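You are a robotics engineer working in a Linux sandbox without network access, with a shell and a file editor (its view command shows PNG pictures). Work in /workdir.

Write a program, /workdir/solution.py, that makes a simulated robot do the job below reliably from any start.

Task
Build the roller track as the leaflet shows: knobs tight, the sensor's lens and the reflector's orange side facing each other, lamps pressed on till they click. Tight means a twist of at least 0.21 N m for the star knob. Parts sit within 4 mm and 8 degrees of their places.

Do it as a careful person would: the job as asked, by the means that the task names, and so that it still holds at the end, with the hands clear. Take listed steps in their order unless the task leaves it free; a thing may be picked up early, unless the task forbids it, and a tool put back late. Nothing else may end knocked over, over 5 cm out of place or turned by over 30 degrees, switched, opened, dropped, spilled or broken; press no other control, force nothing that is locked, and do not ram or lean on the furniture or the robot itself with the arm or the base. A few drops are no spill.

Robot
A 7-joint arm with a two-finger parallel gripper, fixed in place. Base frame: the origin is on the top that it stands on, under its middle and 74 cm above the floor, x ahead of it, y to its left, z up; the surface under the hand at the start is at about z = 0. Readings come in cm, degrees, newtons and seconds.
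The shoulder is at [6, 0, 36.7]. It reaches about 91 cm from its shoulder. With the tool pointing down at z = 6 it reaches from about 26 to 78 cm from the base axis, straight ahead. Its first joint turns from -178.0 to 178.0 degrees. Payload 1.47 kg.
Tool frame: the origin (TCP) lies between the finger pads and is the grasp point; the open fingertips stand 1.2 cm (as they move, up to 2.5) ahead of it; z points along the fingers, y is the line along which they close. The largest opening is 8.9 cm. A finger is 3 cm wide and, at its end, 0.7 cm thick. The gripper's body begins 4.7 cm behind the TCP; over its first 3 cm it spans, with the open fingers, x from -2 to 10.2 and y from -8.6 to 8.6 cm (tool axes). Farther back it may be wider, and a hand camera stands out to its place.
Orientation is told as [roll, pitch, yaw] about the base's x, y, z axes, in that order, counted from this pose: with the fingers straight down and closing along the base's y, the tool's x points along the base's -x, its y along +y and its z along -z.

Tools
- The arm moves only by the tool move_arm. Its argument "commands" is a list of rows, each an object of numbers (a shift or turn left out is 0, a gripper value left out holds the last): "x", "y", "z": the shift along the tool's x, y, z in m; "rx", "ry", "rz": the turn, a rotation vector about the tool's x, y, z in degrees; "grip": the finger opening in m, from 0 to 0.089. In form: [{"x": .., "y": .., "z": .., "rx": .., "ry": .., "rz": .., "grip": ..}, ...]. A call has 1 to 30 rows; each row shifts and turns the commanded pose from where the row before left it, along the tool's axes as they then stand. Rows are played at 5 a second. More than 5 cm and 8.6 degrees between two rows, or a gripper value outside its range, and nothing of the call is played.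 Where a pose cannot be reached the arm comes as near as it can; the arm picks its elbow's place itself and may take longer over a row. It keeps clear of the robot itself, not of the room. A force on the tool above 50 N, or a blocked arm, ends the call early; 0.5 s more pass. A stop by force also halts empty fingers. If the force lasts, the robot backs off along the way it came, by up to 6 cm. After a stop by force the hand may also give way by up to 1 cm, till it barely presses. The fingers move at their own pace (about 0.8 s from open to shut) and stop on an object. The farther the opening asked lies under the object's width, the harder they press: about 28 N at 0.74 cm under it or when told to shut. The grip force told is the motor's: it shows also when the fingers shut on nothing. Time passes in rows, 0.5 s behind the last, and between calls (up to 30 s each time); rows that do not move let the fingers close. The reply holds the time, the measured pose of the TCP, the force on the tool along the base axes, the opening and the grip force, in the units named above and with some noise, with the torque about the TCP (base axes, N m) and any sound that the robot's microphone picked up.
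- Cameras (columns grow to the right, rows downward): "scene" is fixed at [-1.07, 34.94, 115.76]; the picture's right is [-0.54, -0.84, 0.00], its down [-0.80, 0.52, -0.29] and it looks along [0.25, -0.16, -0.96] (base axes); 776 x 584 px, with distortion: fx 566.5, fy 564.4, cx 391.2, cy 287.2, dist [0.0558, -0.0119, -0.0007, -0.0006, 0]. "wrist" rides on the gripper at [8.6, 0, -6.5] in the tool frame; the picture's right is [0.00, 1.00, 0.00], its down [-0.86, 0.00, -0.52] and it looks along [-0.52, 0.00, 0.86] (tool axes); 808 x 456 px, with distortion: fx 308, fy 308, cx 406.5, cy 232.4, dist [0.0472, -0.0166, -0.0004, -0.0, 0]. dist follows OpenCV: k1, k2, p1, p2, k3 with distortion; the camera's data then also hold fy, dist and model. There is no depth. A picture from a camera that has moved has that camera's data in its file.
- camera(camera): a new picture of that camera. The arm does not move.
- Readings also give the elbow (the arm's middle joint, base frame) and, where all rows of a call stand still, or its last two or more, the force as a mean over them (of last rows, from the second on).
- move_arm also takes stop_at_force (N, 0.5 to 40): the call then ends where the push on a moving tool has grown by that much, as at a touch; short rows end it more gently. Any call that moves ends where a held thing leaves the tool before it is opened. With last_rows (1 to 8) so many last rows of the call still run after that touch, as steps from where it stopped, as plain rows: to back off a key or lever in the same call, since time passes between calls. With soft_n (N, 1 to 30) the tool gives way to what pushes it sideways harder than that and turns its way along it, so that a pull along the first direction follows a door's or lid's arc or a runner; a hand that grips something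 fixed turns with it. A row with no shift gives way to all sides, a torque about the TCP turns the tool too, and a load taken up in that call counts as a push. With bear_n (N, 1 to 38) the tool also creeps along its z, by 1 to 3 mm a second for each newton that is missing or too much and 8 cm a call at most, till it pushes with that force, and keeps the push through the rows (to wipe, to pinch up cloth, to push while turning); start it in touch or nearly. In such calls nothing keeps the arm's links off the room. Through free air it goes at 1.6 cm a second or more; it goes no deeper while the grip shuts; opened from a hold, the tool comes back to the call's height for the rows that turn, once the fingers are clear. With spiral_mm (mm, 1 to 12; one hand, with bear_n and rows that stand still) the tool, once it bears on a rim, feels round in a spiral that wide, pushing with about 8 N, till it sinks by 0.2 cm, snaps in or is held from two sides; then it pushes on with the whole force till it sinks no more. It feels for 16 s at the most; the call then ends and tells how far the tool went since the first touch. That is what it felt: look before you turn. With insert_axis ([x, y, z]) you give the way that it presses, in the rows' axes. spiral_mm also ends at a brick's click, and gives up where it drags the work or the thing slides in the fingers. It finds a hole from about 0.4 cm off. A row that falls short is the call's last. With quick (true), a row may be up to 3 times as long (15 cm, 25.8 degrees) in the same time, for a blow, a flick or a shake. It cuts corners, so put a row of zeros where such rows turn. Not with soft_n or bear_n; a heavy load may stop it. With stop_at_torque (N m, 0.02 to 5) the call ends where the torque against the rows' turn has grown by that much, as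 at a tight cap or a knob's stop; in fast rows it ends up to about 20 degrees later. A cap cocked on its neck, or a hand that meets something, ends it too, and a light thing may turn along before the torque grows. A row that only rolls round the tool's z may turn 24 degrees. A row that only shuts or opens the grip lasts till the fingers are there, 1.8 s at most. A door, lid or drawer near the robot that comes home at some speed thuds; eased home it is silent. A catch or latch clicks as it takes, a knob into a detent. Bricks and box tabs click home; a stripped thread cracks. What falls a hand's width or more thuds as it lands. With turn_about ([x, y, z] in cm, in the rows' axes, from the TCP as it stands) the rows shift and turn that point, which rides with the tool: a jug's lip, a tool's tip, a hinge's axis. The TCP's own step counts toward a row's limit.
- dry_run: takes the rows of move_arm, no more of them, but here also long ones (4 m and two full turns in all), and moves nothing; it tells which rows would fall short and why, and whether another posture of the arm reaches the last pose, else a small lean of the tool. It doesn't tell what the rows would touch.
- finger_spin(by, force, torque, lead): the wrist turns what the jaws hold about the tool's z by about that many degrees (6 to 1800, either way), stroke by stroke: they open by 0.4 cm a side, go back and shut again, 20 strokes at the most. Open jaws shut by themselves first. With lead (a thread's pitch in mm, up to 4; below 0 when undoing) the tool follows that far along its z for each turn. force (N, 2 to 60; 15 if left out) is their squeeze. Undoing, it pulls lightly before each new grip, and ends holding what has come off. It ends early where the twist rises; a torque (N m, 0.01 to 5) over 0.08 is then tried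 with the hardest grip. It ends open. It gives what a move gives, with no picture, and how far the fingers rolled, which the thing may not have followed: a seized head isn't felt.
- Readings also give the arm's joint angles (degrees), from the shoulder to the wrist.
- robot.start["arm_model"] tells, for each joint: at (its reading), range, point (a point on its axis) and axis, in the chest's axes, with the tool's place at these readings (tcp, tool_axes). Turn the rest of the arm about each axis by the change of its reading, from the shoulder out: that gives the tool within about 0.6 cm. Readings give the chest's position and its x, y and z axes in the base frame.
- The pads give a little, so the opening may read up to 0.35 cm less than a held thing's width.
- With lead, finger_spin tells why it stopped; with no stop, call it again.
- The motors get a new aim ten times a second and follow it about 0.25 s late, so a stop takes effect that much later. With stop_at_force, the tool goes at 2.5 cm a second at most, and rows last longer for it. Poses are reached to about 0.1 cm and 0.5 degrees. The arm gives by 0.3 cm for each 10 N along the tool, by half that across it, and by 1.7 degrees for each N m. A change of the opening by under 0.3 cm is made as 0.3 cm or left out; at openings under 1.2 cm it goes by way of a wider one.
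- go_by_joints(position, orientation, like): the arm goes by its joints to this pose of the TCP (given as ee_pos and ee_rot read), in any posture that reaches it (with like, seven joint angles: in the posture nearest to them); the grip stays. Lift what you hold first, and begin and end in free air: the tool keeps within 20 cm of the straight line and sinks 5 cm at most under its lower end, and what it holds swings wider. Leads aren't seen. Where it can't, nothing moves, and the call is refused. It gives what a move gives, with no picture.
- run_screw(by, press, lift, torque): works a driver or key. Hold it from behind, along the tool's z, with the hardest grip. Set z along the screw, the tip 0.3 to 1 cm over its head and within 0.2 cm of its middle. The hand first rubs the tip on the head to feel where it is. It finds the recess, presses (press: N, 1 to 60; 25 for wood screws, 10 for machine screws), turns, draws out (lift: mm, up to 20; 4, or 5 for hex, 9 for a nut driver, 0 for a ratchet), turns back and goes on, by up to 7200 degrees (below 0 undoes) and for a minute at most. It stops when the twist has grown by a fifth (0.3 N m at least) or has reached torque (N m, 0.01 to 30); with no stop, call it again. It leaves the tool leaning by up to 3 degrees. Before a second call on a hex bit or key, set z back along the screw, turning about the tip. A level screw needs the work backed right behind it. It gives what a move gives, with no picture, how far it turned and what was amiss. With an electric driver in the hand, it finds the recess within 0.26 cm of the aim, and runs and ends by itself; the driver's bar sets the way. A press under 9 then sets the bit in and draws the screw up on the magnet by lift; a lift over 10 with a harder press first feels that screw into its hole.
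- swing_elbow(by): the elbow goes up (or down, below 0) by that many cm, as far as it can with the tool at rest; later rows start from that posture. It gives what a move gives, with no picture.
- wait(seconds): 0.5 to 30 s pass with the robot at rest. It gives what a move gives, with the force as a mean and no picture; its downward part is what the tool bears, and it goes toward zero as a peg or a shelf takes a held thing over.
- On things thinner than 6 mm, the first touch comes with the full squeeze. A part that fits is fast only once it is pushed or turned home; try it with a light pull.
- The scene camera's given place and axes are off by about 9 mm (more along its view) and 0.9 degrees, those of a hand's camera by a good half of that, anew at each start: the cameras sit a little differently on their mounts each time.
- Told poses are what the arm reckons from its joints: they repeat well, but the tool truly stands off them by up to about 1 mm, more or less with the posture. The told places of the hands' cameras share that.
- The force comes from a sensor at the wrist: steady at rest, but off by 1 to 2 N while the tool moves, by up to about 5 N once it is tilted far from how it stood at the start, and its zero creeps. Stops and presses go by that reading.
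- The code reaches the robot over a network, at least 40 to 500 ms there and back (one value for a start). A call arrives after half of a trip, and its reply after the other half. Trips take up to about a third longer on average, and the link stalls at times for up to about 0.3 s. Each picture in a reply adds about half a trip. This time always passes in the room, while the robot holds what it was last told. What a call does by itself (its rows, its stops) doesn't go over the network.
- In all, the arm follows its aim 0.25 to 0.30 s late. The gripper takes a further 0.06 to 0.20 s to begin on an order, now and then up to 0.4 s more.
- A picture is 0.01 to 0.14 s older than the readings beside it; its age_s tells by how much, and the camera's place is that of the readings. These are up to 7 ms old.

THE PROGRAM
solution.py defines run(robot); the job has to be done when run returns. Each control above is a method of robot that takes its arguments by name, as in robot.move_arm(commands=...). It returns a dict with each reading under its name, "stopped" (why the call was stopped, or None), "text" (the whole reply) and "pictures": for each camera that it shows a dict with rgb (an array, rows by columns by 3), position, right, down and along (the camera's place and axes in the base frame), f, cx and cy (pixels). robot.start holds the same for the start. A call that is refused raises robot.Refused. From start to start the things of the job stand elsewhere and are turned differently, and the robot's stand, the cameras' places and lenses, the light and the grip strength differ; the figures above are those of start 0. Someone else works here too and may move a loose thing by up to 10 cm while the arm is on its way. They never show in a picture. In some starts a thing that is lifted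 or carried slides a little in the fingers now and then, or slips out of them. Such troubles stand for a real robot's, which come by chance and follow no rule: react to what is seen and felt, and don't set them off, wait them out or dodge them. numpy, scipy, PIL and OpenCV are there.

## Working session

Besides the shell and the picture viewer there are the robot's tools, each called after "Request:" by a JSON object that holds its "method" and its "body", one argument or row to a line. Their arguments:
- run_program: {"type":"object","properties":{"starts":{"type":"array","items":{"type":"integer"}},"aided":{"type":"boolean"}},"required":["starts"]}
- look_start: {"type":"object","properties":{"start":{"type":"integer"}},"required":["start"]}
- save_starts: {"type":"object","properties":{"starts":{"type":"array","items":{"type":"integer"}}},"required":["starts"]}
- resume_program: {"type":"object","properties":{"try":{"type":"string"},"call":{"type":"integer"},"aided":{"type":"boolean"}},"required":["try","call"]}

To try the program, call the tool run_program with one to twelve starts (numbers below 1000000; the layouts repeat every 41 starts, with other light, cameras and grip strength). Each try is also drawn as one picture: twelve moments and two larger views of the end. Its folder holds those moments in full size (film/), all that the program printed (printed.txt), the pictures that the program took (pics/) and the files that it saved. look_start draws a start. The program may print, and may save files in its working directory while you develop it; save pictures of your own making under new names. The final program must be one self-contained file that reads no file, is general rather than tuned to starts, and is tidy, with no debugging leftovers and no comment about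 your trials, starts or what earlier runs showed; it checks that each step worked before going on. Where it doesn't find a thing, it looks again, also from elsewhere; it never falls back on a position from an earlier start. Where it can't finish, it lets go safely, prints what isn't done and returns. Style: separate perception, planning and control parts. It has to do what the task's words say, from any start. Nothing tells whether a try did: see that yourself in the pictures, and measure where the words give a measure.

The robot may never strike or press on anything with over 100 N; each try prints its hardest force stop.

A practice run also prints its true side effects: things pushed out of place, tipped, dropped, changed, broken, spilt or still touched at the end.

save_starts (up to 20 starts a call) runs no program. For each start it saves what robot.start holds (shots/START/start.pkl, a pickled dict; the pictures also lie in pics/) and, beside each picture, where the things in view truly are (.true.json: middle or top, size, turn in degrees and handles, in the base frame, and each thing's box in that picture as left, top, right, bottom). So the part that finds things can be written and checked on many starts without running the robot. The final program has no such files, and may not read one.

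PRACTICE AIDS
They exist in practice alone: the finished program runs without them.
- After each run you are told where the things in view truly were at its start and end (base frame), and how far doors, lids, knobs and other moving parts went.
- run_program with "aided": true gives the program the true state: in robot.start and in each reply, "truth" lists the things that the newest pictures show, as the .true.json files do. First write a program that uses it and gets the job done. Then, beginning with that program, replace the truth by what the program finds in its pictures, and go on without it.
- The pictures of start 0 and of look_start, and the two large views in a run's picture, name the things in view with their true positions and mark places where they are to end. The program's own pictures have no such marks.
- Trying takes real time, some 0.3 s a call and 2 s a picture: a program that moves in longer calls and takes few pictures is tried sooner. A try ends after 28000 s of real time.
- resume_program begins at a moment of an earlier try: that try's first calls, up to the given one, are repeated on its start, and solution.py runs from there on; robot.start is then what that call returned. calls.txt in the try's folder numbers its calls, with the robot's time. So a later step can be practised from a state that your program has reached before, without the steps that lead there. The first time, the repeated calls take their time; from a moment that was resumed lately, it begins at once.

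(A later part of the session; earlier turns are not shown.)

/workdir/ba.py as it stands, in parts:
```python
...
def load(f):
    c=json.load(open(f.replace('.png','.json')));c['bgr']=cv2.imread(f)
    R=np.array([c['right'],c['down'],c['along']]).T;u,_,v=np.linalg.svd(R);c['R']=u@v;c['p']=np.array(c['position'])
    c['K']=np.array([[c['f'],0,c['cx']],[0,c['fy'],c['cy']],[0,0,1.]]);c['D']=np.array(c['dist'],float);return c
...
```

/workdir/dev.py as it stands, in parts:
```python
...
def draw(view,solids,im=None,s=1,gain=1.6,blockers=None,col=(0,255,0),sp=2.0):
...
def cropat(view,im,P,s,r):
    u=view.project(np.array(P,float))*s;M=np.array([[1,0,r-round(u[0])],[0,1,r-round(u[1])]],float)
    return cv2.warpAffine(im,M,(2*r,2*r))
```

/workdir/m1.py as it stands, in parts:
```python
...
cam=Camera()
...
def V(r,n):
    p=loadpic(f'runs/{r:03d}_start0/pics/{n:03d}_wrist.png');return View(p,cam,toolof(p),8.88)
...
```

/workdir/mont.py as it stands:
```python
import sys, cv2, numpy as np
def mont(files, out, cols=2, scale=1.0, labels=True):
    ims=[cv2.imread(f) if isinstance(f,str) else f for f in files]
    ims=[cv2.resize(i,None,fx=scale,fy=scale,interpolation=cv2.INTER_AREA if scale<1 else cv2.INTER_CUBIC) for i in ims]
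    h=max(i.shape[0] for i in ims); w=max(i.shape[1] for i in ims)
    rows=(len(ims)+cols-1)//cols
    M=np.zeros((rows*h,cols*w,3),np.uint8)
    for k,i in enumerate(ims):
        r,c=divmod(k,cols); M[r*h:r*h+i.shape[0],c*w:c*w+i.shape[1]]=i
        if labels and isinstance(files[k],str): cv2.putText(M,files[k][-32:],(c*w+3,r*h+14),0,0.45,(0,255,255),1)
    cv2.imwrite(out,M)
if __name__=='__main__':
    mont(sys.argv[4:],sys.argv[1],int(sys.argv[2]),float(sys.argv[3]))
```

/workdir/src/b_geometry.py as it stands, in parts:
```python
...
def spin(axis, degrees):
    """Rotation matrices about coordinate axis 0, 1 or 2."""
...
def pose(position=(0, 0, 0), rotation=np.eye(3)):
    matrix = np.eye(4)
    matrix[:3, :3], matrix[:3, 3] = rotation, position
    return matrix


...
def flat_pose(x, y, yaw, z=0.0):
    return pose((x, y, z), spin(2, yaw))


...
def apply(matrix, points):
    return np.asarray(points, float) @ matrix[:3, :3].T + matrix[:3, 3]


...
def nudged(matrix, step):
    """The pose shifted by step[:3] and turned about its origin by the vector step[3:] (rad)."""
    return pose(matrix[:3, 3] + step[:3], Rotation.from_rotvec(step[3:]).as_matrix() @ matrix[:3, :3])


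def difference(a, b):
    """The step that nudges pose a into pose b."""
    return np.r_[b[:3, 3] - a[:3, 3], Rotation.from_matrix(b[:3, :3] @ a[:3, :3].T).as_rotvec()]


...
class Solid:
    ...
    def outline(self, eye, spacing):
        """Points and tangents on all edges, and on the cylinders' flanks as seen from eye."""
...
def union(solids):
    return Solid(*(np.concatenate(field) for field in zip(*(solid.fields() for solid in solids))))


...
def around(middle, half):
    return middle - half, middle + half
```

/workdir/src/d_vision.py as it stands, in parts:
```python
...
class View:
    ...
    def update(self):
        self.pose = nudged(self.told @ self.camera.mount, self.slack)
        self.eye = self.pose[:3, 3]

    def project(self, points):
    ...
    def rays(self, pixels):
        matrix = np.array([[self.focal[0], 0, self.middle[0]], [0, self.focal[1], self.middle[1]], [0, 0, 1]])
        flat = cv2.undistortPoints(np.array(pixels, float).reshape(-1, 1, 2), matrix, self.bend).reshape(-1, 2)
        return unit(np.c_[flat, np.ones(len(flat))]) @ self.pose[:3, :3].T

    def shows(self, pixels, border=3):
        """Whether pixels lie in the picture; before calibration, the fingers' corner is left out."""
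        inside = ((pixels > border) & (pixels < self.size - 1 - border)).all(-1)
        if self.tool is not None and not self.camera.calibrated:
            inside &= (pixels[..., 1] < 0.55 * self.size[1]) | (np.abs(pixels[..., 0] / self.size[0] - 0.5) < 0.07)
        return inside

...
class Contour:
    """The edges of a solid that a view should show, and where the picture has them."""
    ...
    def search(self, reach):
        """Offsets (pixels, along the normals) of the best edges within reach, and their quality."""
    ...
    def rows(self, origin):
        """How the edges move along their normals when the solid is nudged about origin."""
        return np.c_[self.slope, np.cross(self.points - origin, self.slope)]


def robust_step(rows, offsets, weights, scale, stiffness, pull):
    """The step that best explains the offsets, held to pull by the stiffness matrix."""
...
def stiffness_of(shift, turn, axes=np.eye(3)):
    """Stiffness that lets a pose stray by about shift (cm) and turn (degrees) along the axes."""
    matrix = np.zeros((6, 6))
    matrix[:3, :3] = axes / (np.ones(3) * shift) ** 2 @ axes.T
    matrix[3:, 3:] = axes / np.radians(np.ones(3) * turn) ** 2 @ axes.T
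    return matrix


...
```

```bash
cd /workdir; cat dev.py m1.py kin.py ex.py solution.py
```

```text
"""dev helpers: from dev import * gives all of src"""
import glob as _g, pickle, json, sys, os, time
for _f in sorted(_g.glob('/workdir/src/*.py')):
    exec(compile(open(_f).read(),_f,'exec'),globals())
from mont import mont
np.set_printoptions(precision=2,suppress=True,linewidth=170)
def loadpic(f):
    c=json.load(open(f.replace('.png','.json')));c['rgb']=cv2.imread(f)[:,:,::-1];return c
def draw(view,solids,im=None,s=1,gain=1.6,blockers=None,col=(0,255,0),sp=2.0):
    if im is None:
        im=cv2.convertScaleAbs(np.ascontiguousarray(view.rgb[:,:,::-1]),alpha=gain); im=cv2.resize(im,None,fx=s,fy=s,interpolation=cv2.INTER_CUBIC)
    for so in solids:
        c=Contour(so,view,blockers,sp)
        for u in c.pixels:
            x,y=int(round((u[0]+.5)*s-.5)),int(round((u[1]+.5)*s-.5))
            im[max(y,0):y+1+(s>1),max(x,0):x+1+(s>1)]=col
    return im
def cropat(view,im,P,s,r):
    u=view.project(np.array(P,float))*s;M=np.array([[1,0,r-round(u[0])],[0,1,r-round(u[1])]],float)
    return cv2.warpAffine(im,M,(2*r,2*r))
from dev import *
import glob
cam=Camera()
def toolof(pic):
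    # told tool pose from told camera pose
    R=np.array([pic['right'],pic['down'],pic['along']]).T
    C=pose((8.6,0,-6.5),np.array([[0,1,0],[-0.8554,0,-0.518],[-0.518,0,0.8554]]).T)
    return pose(pic['position'],Rotation.from_matrix(R).as_matrix())@inverse(C)
def V(r,n):
    p=loadpic(f'runs/{r:03d}_start0/pics/{n:03d}_wrist.png');return View(p,cam,toolof(p),8.88)
FV=[V(5,n) for n in (4,6,9,11,13,15,18,22,25,27,30)]+[V(6,n) for n in (11,13,16,18,21,23,25,28,64)]
cam.balance([v.rgb for v in FV])
t=time.time()
frame,q=calibrate(flat_pose(33,13,2),FV,cam)
print(cam.grey,frame[:3,3],heading(frame[:3,0]),q,cam.mount[:3,3],np.degrees(difference(np.eye(4),cam.mount)[3:]),time.time()-t)
import numpy as np
def rot(axis,a):
    a=np.asarray(a,float);c,s=np.cos(a),np.sin(a);R=np.zeros(a.shape+(3,3))
    i,j=(axis+1)%3,(axis+2)%3
    R[...,axis,axis]=1;R[...,i,i]=c;R[...,j,j]=c;R[...,i,j]=-s;R[...,j,i]=s
    return R
S=np.array([6,0,36.7]);E=np.array([5.25,0,29.3]);F=np.array([-7.75,0,34.25]);H=np.array([-7.6,0,24.68]);M=np.diag([-1.,-1,1])
LIM=np.array([[-175.0, 175.0], [-116.0, 118.0], [-175.0, 175.0], [-3.0, 181.0], [-175.0, 175.0], [-95.0, 178.0], [-175.0, 175.0]])
def fk(q):
    q=np.radians(q)
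    R3=rot(2,q[...,0])@rot(1,q[...,1])@rot(2,q[...,2]);R4=R3@rot(1,q[...,3]);R6=R4@rot(2,q[...,4])@rot(1,q[...,5])
    e=S+R3@E;w=e+R4@F
    return w+R6@H,R6@rot(2,q[...,6])@M,e,w
def family(p,R,step=2):
    q7=np.radians(np.arange(-174,175,step))
    R6=R@M.T@rot(2,-q7);W=p-R6@H-S;d=np.linalg.norm(W,axis=1);n=W/d[:,None];a6=R6[:,:,1]
    le,lf=np.linalg.norm(E),np.linalg.norm(F)
    c=(d*d-le*le-lf*lf)/(2*le*lf);ok=np.abs(c)<1
    q4=np.arccos(np.clip(c,-1,1))+np.arctan2(E[0],E[2])-np.arctan2(F[0],F[2])
    v=E+rot(1,q4)@F;th=np.arctan2(v[:,0],v[:,2]);g=q4-th
    na=(n*a6).sum(1);b=a6-na[:,None]*n;lb=np.linalg.norm(b,axis=1)+1e-9;b/=lb[:,None]
    k=-na/np.tan(g)/lb;ok&=np.abs(k)<=1;k=np.clip(k,-1,1)
    out=[]
    for sg in (1,-1):
        m=k[:,None]*b+sg*np.sqrt(1-k*k)[:,None]*np.cross(n,b)
        R3=np.stack([m,np.cross(n,m),n],2)@rot(1,-th)
        Q=np.swapaxes(R3@rot(1,q4),1,2)@R6
        q5=np.arctan2(-Q[:,0,1],Q[:,1,1]);q6=np.arctan2(-Q[:,2,0],Q[:,2,2])
        for t in (1,-1):
            q2=t*np.arccos(np.clip(R3[:,2,2],-1,1));q1=np.arctan2(t*R3[:,1,2],t*R3[:,0,2]);q3=np.arctan2(t*R3[:,2,1],-t*R3[:,2,0])
            out.append(np.degrees(np.stack([q1,q2,q3,q4,q5,q6,q7],1))[ok])
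    q=np.concatenate(out)
    return q[((q>LIM[:,0])&(q<LIM[:,1])).all(1)]
def swivel(q):
    _,_,e,w=fk(q);n=w-S;n/=np.linalg.norm(n,axis=-1,keepdims=True)
    side=np.cross([0,0,1.],n);side/=np.linalg.norm(side,axis=-1,keepdims=True);up=np.cross(n,side)
    return np.degrees(np.arctan2(((e-S)*side).sum(-1),((e-S)*up).sum(-1)))
def best(p,R,near=None):
    q=family(np.array(p,float),R)
    if not len(q): return None
    marg=np.minimum(q-LIM[:,0],LIM[:,1]-q)
    cost=(swivel(q)/30)**2+(np.clip(30-marg,0,None)**2).sum(1)/100+(q[:,2]/90)**2+(q[:,4]/120)**2
    if near is not None: cost+=((q-near)**2).sum(1)/200**2
    return q[np.argmin(cost)]
import numpy as np, cv2, pickle, os
from scipy.spatial.transform import Rotation as Rot
R0=np.diag([-1.,1,-1])
def ori(r,p,y): return Rot.from_euler('xyz',[r,p,y],degrees=True).as_matrix()@R0
def rpy(R): return Rot.from_matrix(R@R0.T).as_euler('xyz',degrees=True)
class A:
    def __init__(s,robot):
        s.r=robot; s.last=robot.start; s.sync(); s.n=0
    def sync(s):
        s.p=np.array(s.last['ee_pos'],float); s.R=ori(*s.last['ee_rot'])
    def rows(s,p,R,step=4.5,ang=8.0):
        p=np.array(p,float)
        rv=Rot.from_matrix(s.R.T@R).as_rotvec(degrees=True)
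        n=int(max(1,np.ceil(np.linalg.norm(p-s.p)/step),np.ceil(np.linalg.norm(rv)/ang)))
        rows=[];Rc=s.R
        for i in range(n):
            d=Rc.T@(p-s.p)/n/100
            rows.append(dict(x=d[0],y=d[1],z=d[2],rx=rv[0]/n,ry=rv[1]/n,rz=rv[2]/n))
            Rc=Rc@Rot.from_rotvec(rv/n,degrees=True).as_matrix()
        return [{k:float(v) for k,v in r.items()} for r in rows]
    def go(s,p,R=None,grip=None,step=4.5,ang=8.0,**kw):
        if R is None: R=s.R
        rows=s.rows(p,R,step,ang)
        if grip is not None: rows[0]['grip']=grip/100
        for i in range(0,len(rows),30):
            s.last=s.r.move_arm(commands=rows[i:i+30],**kw)
            if s.last['stopped']: break
        s.p=np.array(p,float);s.R=R
        print('go',np.round(p,2),np.round(rpy(R),1),'->',s.last['ee_pos'],s.last['ee_rot'],s.last['stopped'],s.last['wrist_force'],s.last['joint angles'],list(s.last['pictures']))
        if s.last['stopped']: s.sync()
        return s.last
    def grip(s,w):
        s.last=s.r.move_arm(commands=[dict(grip=w/100)])
        print('grip',w,s.last['width'],s.last['gripper_force'])
    def snap(s,cam='wrist'):
        r=s.r.camera(camera=cam)
        return r['pictures'][cam]
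CAM=np.array([8.6,0,-6.5]);CAL=np.array([-0.52,0,0.854])
def lookpose(target,dist,R):
    return np.array(target)-R@CAL*dist-R@CAM
import sys, os
sys.path.insert(0,'/workdir')
from ex import *
import kin
np.set_printoptions(precision=1,suppress=True)
def run(robot):
    a=A(robot)
    def jump(p,R):
        q=kin.best(p,R,np.array(a.last['joint angles']))
        try:
            a.last=robot.go_by_joints(position=[float(x) for x in p],orientation=[float(x) for x in rpy(R)],like=[float(x) for x in q]); a.sync()
        except robot.Refused as e: print('refused',e)
        print('want',np.array(p),q,a.last['joint angles'],a.last['t'])
    log=[]
    def snap(c):
        r=robot.camera(camera=c); log.append({k:v for k,v in r.items() if k!='truth'})
    jump([40,10,35],ori(0,0,180))
    for w in (8.9,6,4,3,2,1,0):
        a.grip(w); snap('wrist')
    a.grip(8.9)
    c=robot.start['pictures']['scene']
    jump([38,22,55],ori(0,-60,40))
    p=np.array(c['position'])+np.array(c['along'])*50+np.array([8,12,0])
    p=np.array([30,45,72.])
    d=p-np.array(c['position']);d/=np.linalg.norm(d)
    z=np.array([0.45,0.9,0]);z-=d*(z@d);z/=np.linalg.norm(z)
    R=np.stack([-d,np.cross(z,-d),z],1)
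    jump(p,R)
    snap('scene')
    for w in (3,0):
        a.grip(w); snap('scene')
    a.grip(3)
    jump(p,R@kin.rot(2,np.pi/2)); snap('scene')
    a.grip(8.9); snap('scene')
    pickle.dump(log,open('log.pkl','wb'))
```

View /workdir/start0/pics/000_scene.png

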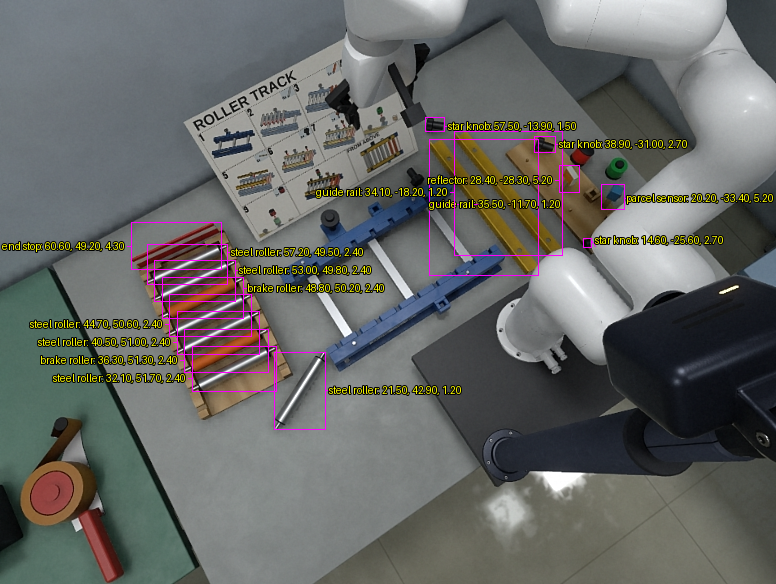

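View /workdir/start0/pics/000_wrist.png

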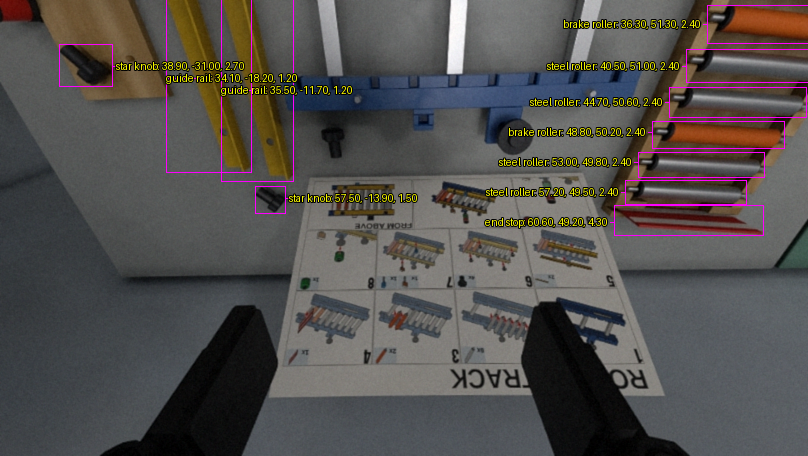

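```bash
cd /workdir; cat mont.py m0.py rect.py; ls runs/005_start0/pics/*.png runs/006_start0/pics/*.png | xargs -n1 basename | tr '\n' ' '; cat shots/0/pics/000_scene.true.json | head -c 3500; ls runs/006_start0
```

```text
import sys, cv2, numpy as np
def mont(files, out, cols=2, scale=1.0, labels=True):
    ims=[cv2.imread(f) if isinstance(f,str) else f for f in files]
    ims=[cv2.resize(i,None,fx=scale,fy=scale,interpolation=cv2.INTER_AREA if scale<1 else cv2.INTER_CUBIC) for i in ims]
    h=max(i.shape[0] for i in ims); w=max(i.shape[1] for i in ims)
    rows=(len(ims)+cols-1)//cols
    M=np.zeros((rows*h,cols*w,3),np.uint8)
    for k,i in enumerate(ims):
        r,c=divmod(k,cols); M[r*h:r*h+i.shape[0],c*w:c*w+i.shape[1]]=i
        if labels and isinstance(files[k],str): cv2.putText(M,files[k][-32:],(c*w+3,r*h+14),0,0.45,(0,255,255),1)
    cv2.imwrite(out,M)
if __name__=='__main__':
    mont(sys.argv[4:],sys.argv[1],int(sys.argv[2]),float(sys.argv[3]))
from ba import *; from rect import *; from mont import mont
PP=pickle.load(open('poses0.pkl','rb'))
def L(r,n):
    f=f'runs/{r:03d}_start0/pics/{n:03d}_wrist.png';c=load(f);c['R'],c['p']=PP[f];return c
def tri(*obs):
    A=np.zeros((3,3));b=np.zeros(3)
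    for c,uv in obs:
        d=c['R']@np.r_[norm(c,uv)[0],1];d/=np.linalg.norm(d);P=np.eye(3)-np.outer(d,d);A+=P;b+=P@c['p']
    X=np.linalg.solve(A,b);return X.round(2),[round(float(np.linalg.norm(proj(c,X)-uv)),1) for c,uv in obs]
import numpy as np, cv2
def proj(c,X):
    Y=(X-c['p'])@c['R'];x=Y[...,0]/Y[...,2];y=Y[...,1]/Y[...,2];r2=x*x+y*y;k1,k2,p1,p2,k3=c['D']
    f=1+k1*r2+k2*r2*r2
    return np.stack([c['f']*(x*f+2*p1*x*y+p2*(r2+2*x*x))+c['cx'],c['fy']*(y*f+p1*(r2+2*y*y)+2*p2*x*y)+c['cy']],-1)
def rect(c,o,u,v,ur,vr,s=30,gain=1.5,grid=1):
    U,V=np.meshgrid(np.arange(ur[0],ur[1],1/s),np.arange(vr[0],vr[1],1/s))
    X=np.array(o)+U[...,None]*np.array(u)+V[...,None]*np.array(v);m=proj(c,X).astype(np.float32)
    im=cv2.remap(c['bgr'],m[...,0],m[...,1],cv2.INTER_CUBIC);im=cv2.convertScaleAbs(im,alpha=gain)
    ov=im.copy()
    for a in np.arange(np.ceil(ur[0]),ur[1],grid):
        x=int(round((a-ur[0])*s));cv2.line(ov,(x,0),(x,10000),(0,0,255) if a%5==0 else (0,255,0),1)
        if a%2==0 or s>40: cv2.putText(im,'%g'%a,(x+1,12),0,0.4,(0,255,255),1);cv2.putText(ov,'%g'%a,(x+1,12),0,0.4,(0,255,255),1)
    for a in np.arange(np.ceil(vr[0]),vr[1],grid):
        y=int(round((a-vr[0])*s));cv2.line(ov,(0,y),(10000,y),(0,0,255) if a%5==0 else (0,255,0),1)
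        if a%2==0 or s>40: cv2.putText(im,'%g'%a,(1,y-1),0,0.4,(0,255,255),1);cv2.putText(ov,'%g'%a,(1,y-1),0,0.4,(0,255,255),1)
    return cv2.addWeighted(im,0.75,ov,0.25,0)
000_scene.png 000_wrist.png 004_wrist.png 006_wrist.png 009_wrist.png 011_wrist.png 013_wrist.png 015_wrist.png 018_wrist.png 020_wrist.png 022_wrist.png 025_wrist.png 027_wrist.png 030_wrist.png 032_wrist.png 034_wrist.png 036_wrist.png 039_wrist.png 041_wrist.png 043_wrist.png 046_wrist.png 048_wrist.png 051_wrist.png 053_wrist.png 055_wrist.png 059_wrist.png 062_wrist.png 064_wrist.png 066_wrist.png 000_scene.png 000_wrist.png 011_wrist.png 013_wrist.png 016_wrist.png 018_wrist.png 021_wrist.png 023_wrist.png 025_wrist.png 028_wrist.png 030_wrist.png 032_wrist.png 035_wrist.png 037_wrist.png 039_wrist.png 042_wrist.png 044_wrist.png 048_wrist.png 050_wrist.png 054_wrist.png 057_wrist.png 059_wrist.png 061_wrist.png 064_wrist.png {"time_s": 0.0, "things": [{"name": "steel roller", "centre": [21.5, 42.9, 1.2], "size": [2.5, 17.6, 2.5], "yaw": 27.0, "tilt": 70, "foot_top_z": [-0.4, 2.8], "box": [274, 352, 325, 429]}, {"name": "steel roller", "centre": [32.1, 51.7, 2.4], "size": [2.5, 17.6, 2.5], "yaw": -5.0, "tilt": 0, "foot_top_z": [1.1, 3.6], "box": [192, 346, 276, 391]}, {"name": "steel roller", "centre": [40.5, 51.0, 2.4], "size": [2.5, 17.6, 2.5], "yaw": -5.0, "tilt": 0, "foot_top_z": [1.1, 3.6], "box": [177, 311, 259, 354]}, {"name": "steel roller", "centre": [44.7, 50.6, 2.4], "size": [2.5, 17.6, 2.5], "yaw": -5.0, "tilt": 0, "foot_top_z": [1.1, 3.6], "box": [169, 294, 251, 336]}, {"name": "steel roller", "centre": [53.0, 49.8, 2.4], "size": [2.5, 17.6, 2.5], "yaw": -5.0, "tilt": 0, "foot_top_z": [1.1, 3.6], "box": [154, 260, 235, 301]}, {"name": "steel roller", "centre": [57.2, 49.5, 2.4], "size":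 [2.5, 17.6, 2.5], "yaw": -5.0, "tilt": 0, "foot_top_z": [1.1, 3.6], "box": [147, 244, 227, 284]}, {"name": "brake roller", "centre": [36.3, 51.3, 2.4], "size": [2.5, 17.6, 2.5], "yaw": -5.0, "tilt": 0, "foot_top_z": [1.1, 3.6], "box": [184, 329, 268, 372]}, {"name": "brake roller", "centre": [48.8, 50.2, 2.4], "size": [2.5, 17.6, 2.5], "yaw": -5.0, "tilt": 0, "foot_top_z": [1.1, 3.6], "box": [162, 277, 243, 318]}, {"name": "end stop", "centre": [60.6, 49.2, 4.3], "size": [0.4, 17.6, 7.0], "yaw": -5.0, "tilt": 0, "foot_top_z": [0.8, 7.8], "box": [131, 222, 221, 269]}, {"name": "guide rail", "centre": [35.5, -11.7, 1.2], "size": [37.4, 3.5, 2.4], "yaw": 0.0, "tilt": 0, "foot_top_z": [0.0, 2.4], "box": [429, 139, 538, 275]}, {"name": "guide rail", "centre": [34.1, -18.2, 1.2], "size": [37.4, 3.5, 2.4], "yaw": 1.0, "tilt": 0, "foot_top_z": [0.0, 2.4], "box": [454, 131, 562, 255]}, {"name": "parcel sensor", "centre": [20.2, -33.4, 5.2], "size": [2.0, 2.2, 8.0], "yaw": -61.0, "tilt": 0, "foot_top_z": [1.2, 9.2], "box": [601, 184, 624, 209]}, {"name": "reflector", "centre": [28.4, -28.3, 5.2], "size": [3.2, 1.2, 8.0], "yaw": 174.0, "tilt": 0, "foot_top_z": [1.2, 9.2], "box": [559, 165, 579, 192]}, {"name": "star knob", "centre": [38.9, -31.0, 2.7], "size": [3.0, 3.0, 3.9], "yaw": -119.0, "tilt": 90, "foot_top_z": [1.2, 4.2], "box": [534, 136, 555, 152]}, {"name": "star knob", "centre": [14.6, -25.6, 2.7], "size": [3.0, 3.0, 3.9], "yaw": 64.0, "tilt": 90, "foot_top_z": [1.2, 4.2], "box": [583, 238, 591, 247]}, {"name": "star knob", "centre": [57.5, -13.9, 1.5], "size": [3.0, 3.0, 3.9], "yaw": -133.0, "tilt": 90, "foot_top_z": [0.0, 3.0], "box": [425, 117, 444, 131]}]}calls.txt
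film
film.png
pics
printed.txt
solution.py
```

```bash
cd /workdir; P=runs/006_start0/pics; python3 - <<'E'
import cv2
from mont import mont
P='runs/006_start0/pics/'
ims=[cv2.convertScaleAbs(cv2.imread(P+f'{n:03d}_wrist.png'),alpha=1.7) for n in (30,32,35,37,39,42,48,50)]
mont(ims,'v/a.png',2,1.0)
E
```

```text
(no output)
```

View /workdir/v/a.png

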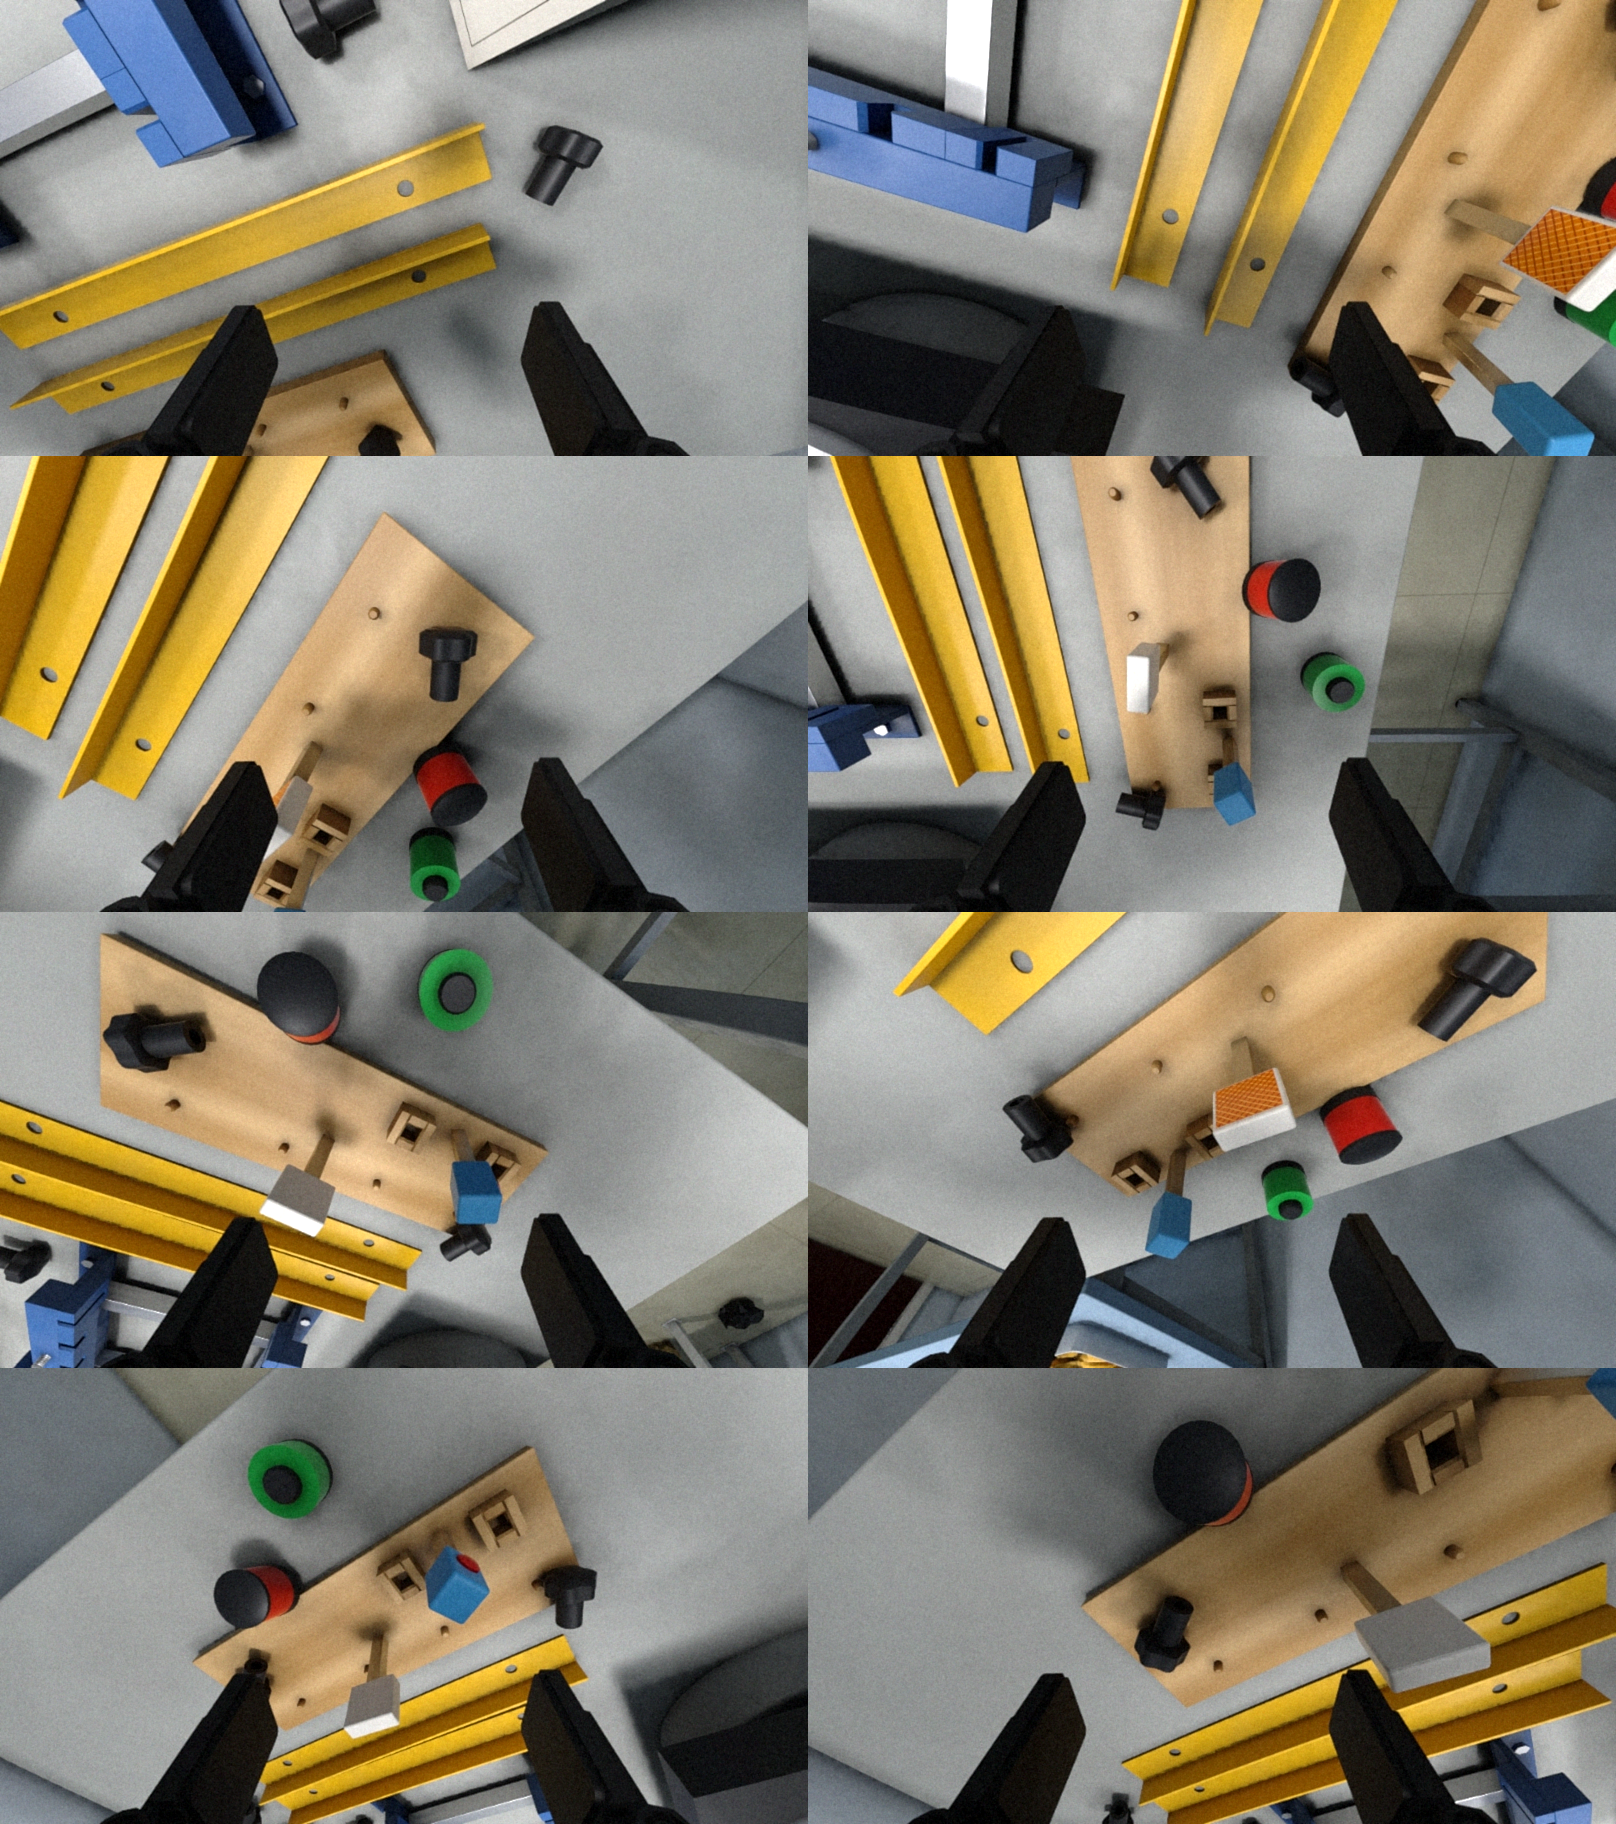

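```bash
cd /workdir; cat > pfit.py <<'E'
from m1 import *
from scipy.spatial import cKDTree
PP=pickle.load(open('poses0.pkl','rb'))
def B(r,n):
    v=V(r,n);R,p=PP[f'runs/{r:03d}_start0/pics/{n:03d}_wrist.png']
    v.slack=difference(v.told@cam.mount,pose(p,R));v.update();return v
def pfit(make,par,poses,views,stiff,others=None,reaches=(8,6,4,3,2,2,2),sig=0.3,slack=0.03):
    """make(**par)->Solid; poses list of instances"""
    keys=list(par);par=dict(par);p0=np.array([par[k] for k in keys]);poses=list(poses);anch=list(poses)
    K=len(keys);N=K+6*len(poses)+3*len(views)
    S=np.zeros((N,N));S[:K,:K]=np.eye(K)/sig**2
    for j in range(len(poses)): S[K+6*j:K+6*j+6,K+6*j:K+6*j+6]=stiff[j] if isinstance(stiff,list) else stiff
    o=K+6*len(poses);S[o:,o:]=np.eye(N-o)/slack**2;sl=np.zeros((len(views),3))
    for reach in reaches:
        R=[];O=[];W=[]
        for j,T in enumerate(poses):
          for i,v in enumerate(views):
            c=Contour(make(**par).at(T),v,others,3.0)
            if len(c.points)<5: continue
            off,q=c.search(reach);b=np.zeros((len(off),N));b[:,K+6*j:K+6*j+6]=c.rows(T[:3,3]);b[:,o+3*i:o+3*i+3]=-c.slope
            base=make(**par).at(T);P0,_=base.outline(v.eye,0.05);_,idx=cKDTree(P0).query(c.points)
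            import builtins
            for k,key in enumerate(keys):
                s2=make(**{**par,key:par[key]+1e-4}).at(T);P1,_=s2.outline(v.eye,0.05)
                if len(P1)!=len(P0):
                    s2=make(**{**par,key:par[key]-1e-4}).at(T);P1,_=s2.outline(v.eye,0.05)
                    if len(P1)!=len(P0): continue
                    P1=2*P0-P1
                b[:,k]=((P1-P0)[idx]*c.slope).sum(1)/1e-4
            R.append(b);O.append(off);W.append(q*np.where(c.border,1,.4))
        R,O,W=map(np.concatenate,(R,O,W))
        pull=np.concatenate([p0-[par[k] for k in keys]]+[difference(a,b) for a,b in zip(poses,anch)]+[-sl.ravel()])
        st,Nn=robust_step(R,O,W,max(.6,reach/3),S,pull)
        for k,key in enumerate(keys): par[key]+=st[k]
        poses=[nudged(T,st[K+6*j:K+6*j+6]) for j,T in enumerate(poses)]
        for i,v in enumerate(views):
            d=st[o+3*i:o+3*i+3];sl[i]+=d;v.slack[:3]+=d;v.update()
    sd=np.sqrt(np.diag(np.linalg.inv(Nn)))
    print({k:f'{par[k]:.2f}±{sd[i]:.2f}' for i,k in enumerate(keys)})
    for T in poses: print('  ',T[:3,3],'x',T[:3,0],'z',T[:3,2])
    return par,poses
def show(make,par,poses,views,out,s=4,r=130,cols=6,c0=(0,0,2)):
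    ims=[]
    for T in poses:
      for v in views:
        P=apply(T,c0)
        if not v.shows(v.project(P),20): continue
        ims.append(cropat(v,draw(v,[make(**par).at(T)],s=s,gain=2),P,s,r))
    mont(ims[:24],out,cols)
E
cat > t.py <<'E'
from pfit import *
VS=[B(6,n) for n in (30,32,35,37,39,42,44,48,50)]
def green(r,a,h,rs,hs): return union([rod(r,(0,a),BLACK),rod(r,(a,h),GREEN),rod(rs,(h,h+hs),BLACK)])
def red(r,a,b,h): return union([rod(r,(0,a),BLACK),rod(r,(a,b),RED),rod(r,(b,h),BLACK)])
v=VS[4]
def onplane(v,u,z):
    d=v.rays([u])[0];return v.eye+d*(z-v.eye[2])/d[2]
g=onplane(v,(457,80),4.2);r=onplane(v,(297,80),3.8);print(g,r)
st=stiffness_of((2,2,0.01),0.01)
pg,Tg=pfit(green,dict(r=1.8,a=.8,h=3.4,rs=.85,hs=.8),[flat_pose(g[0],g[1],0)],VS,st)
pr,Tr=pfit(red,dict(r=1.8,a=.8,b=3.4,h=3.7),[flat_pose(r[0],r[1],0)],VS,st)
show(green,pg,Tg,VS,'v/a.png',r=200,cols=4);show(red,pr,Tr,VS,'v/b.png',r=200,cols=4)
mont(['v/a.png','v/b.png'],'v/a.png',1,labels=False)
E
python3 t.py
```

```text
[98. 99. 98.] [32.53 13.81  0.02] -0.011203468108321247 0.6985604122768978 [ 0.49 -0.13  0.22] [-0.21 -0.49  0.86] 3.133819103240967
[ 25.88 -41.19   4.2 ] [ 32.71 -37.35   3.8 ]
{'r': '1.81±0.02', 'a': '0.69±0.06', 'h': '3.31±0.06', 'rs': '0.90±0.02', 'hs': '0.70±0.11'}
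   [ 25.96 -41.19  -0.  ] x [ 1.  0. -0.] z [ 0. -0.  1.]
{'r': '1.89±0.02', 'a': '0.83±0.10', 'b': '3.41±0.15', 'h': '3.67±0.08'}
   [ 32.61 -37.21   0.  ] x [ 1. -0. -0.] z [0. 0. 1.]
```

View /workdir/v/a.png

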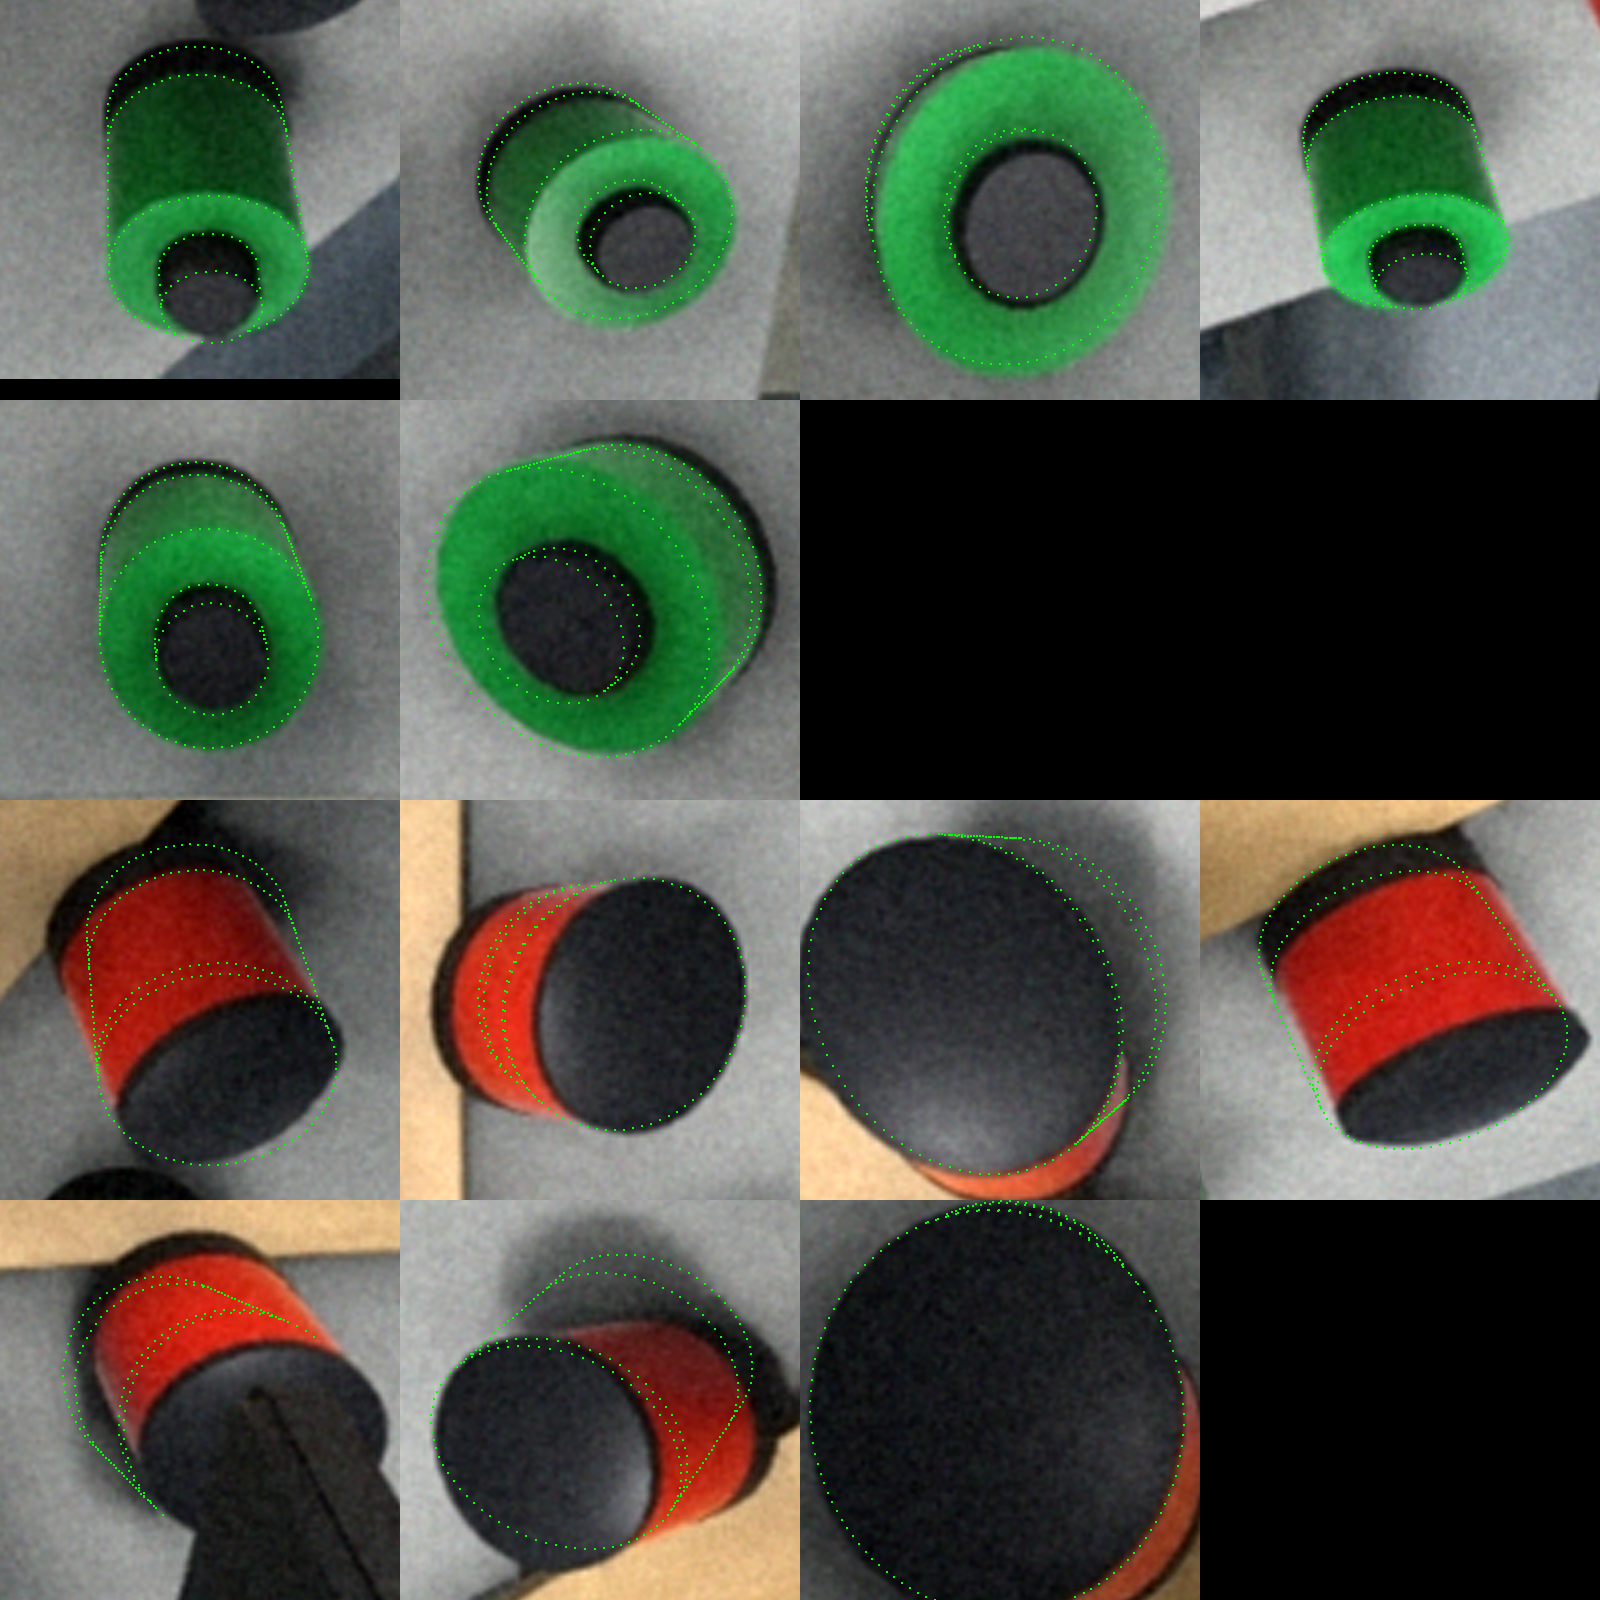

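```bash
cd /workdir; cat > t.py <<'E'
from pfit import *
VS=[B(6,n) for n in (30,32,35,37,39,42,44,48,50)]
def green(r,a,h,rs,hs,rb): return union([rod(rb,(0,a),BLACK),rod(r,(a,h),GREEN),rod(rs,(h,h+hs),BLACK)])
def red(r,a,b,h,rb): return union([rod(rb,(0,a),BLACK),rod(r,(a,b),RED),rod(r,(b,b+0.1),BLACK),rod(1.0,(b+.1,h),BLACK)])
st=stiffness_of((2,2,0.01),0.01);fr=stiffness_of(2,20)
pr,Tr=pfit(red,dict(r=1.8,a=.7,b=3.3,h=3.7,rb=1.85),[pose((32.7,-36,0.6),spin(0,20))],VS,fr,reaches=(14,10,8,6,4,3,2,2),slack=.08)
pg,Tg=pfit(green,dict(r=1.8,a=.8,h=3.4,rs=.85,hs=.8,rb=1.85),[flat_pose(25.96,-41.2,0)],VS,st,slack=.08)
def sensor(s,a,b,z0,zl,rl,tl,c): return union([box(around(0,s),around(0,s),(0,z0),METAL),box(around(c,a),around(0,b),(z0,8),CYAN),rod(rl,(a+c,a+c+tl),RED).at(pose((0,0,zl),spin(1,90)))])
def refl(s,a,b,z0,e): return union([box(around(0,s),around(0,s),(0,z0),METAL),box(around(0,a),around(0,b),(z0,8),WHITE),box((a,a+.03),around(0,b-e),(z0+e,8-e),ORANGE)])
st2=stiffness_of((2,2,0.1),(.01,.01,20))
ps,Ts=pfit(sensor,dict(s=.45,a=1.,b=1,z0=5.,zl=6.8,rl=.6,tl=.15,c=0),[flat_pose(20.2,-33.4,-151,1.2)],VS,st2,slack=.08)
pf,Tf=pfit(refl,dict(s=.45,a=.55,b=1.6,z0=5.,e=.15),[flat_pose(28.4,-28.3,84,1.2)],VS,st2,slack=.08)
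show(sensor,ps,Ts,VS,'v/c.png',s=3,r=160,cols=5,c0=(0,0,5));show(refl,pf,Tf,VS,'v/d.png',s=3,r=160,cols=5,c0=(0,0,5))
show(red,pr,Tr,VS,'v/b.png',s=3,r=160,cols=5)
mont(['v/c.png','v/d.png','v/b.png'],'v/a.png',1,labels=False)
E
python3 t.py
```

```text
[98. 99. 98.] [32.53 13.81  0.02] -0.011203468108321247 0.6985604122768978 [ 0.49 -0.13  0.22] [-0.21 -0.49  0.86] 2.8852663040161133
{'r': '1.89±0.01', 'a': '0.84±0.05', 'b': '3.51±0.05', 'h': '3.70±0.30', 'rb': '1.88±0.03'}
   [ 32.65 -36.08   0.6 ] x [ 1.  0. -0.] z [ 0.   -0.35  0.94]
{'r': '1.83±0.01', 'a': '0.79±0.06', 'h': '3.37±0.06', 'rs': '0.93±0.02', 'hs': '0.52±0.07', 'rb': '1.86±0.03'}
   [ 25.88 -41.18  -0.  ] x [ 1.  0. -0.] z [0. 0. 1.]
{'s': '0.47±0.01', 'a': '1.03±0.02', 'b': '0.94±0.01', 'z0': '4.91±0.04', 'zl': '6.78±0.27', 'rl': '0.67±0.15', 'tl': '0.16±0.10', 'c': '0.00±0.03'}
   [ 20.25 -33.46   1.11] x [-0.88 -0.48 -0.  ] z [-0.  0.  1.]
{'s': '0.48±0.01', 'a': '0.56±0.01', 'b': '1.57±0.01', 'z0': '4.90±0.04', 'e': '0.18±0.01'}
   [ 28.44 -28.29   1.11] x [ 0.11  0.99 -0.  ] z [-0.  0.  1.]
```

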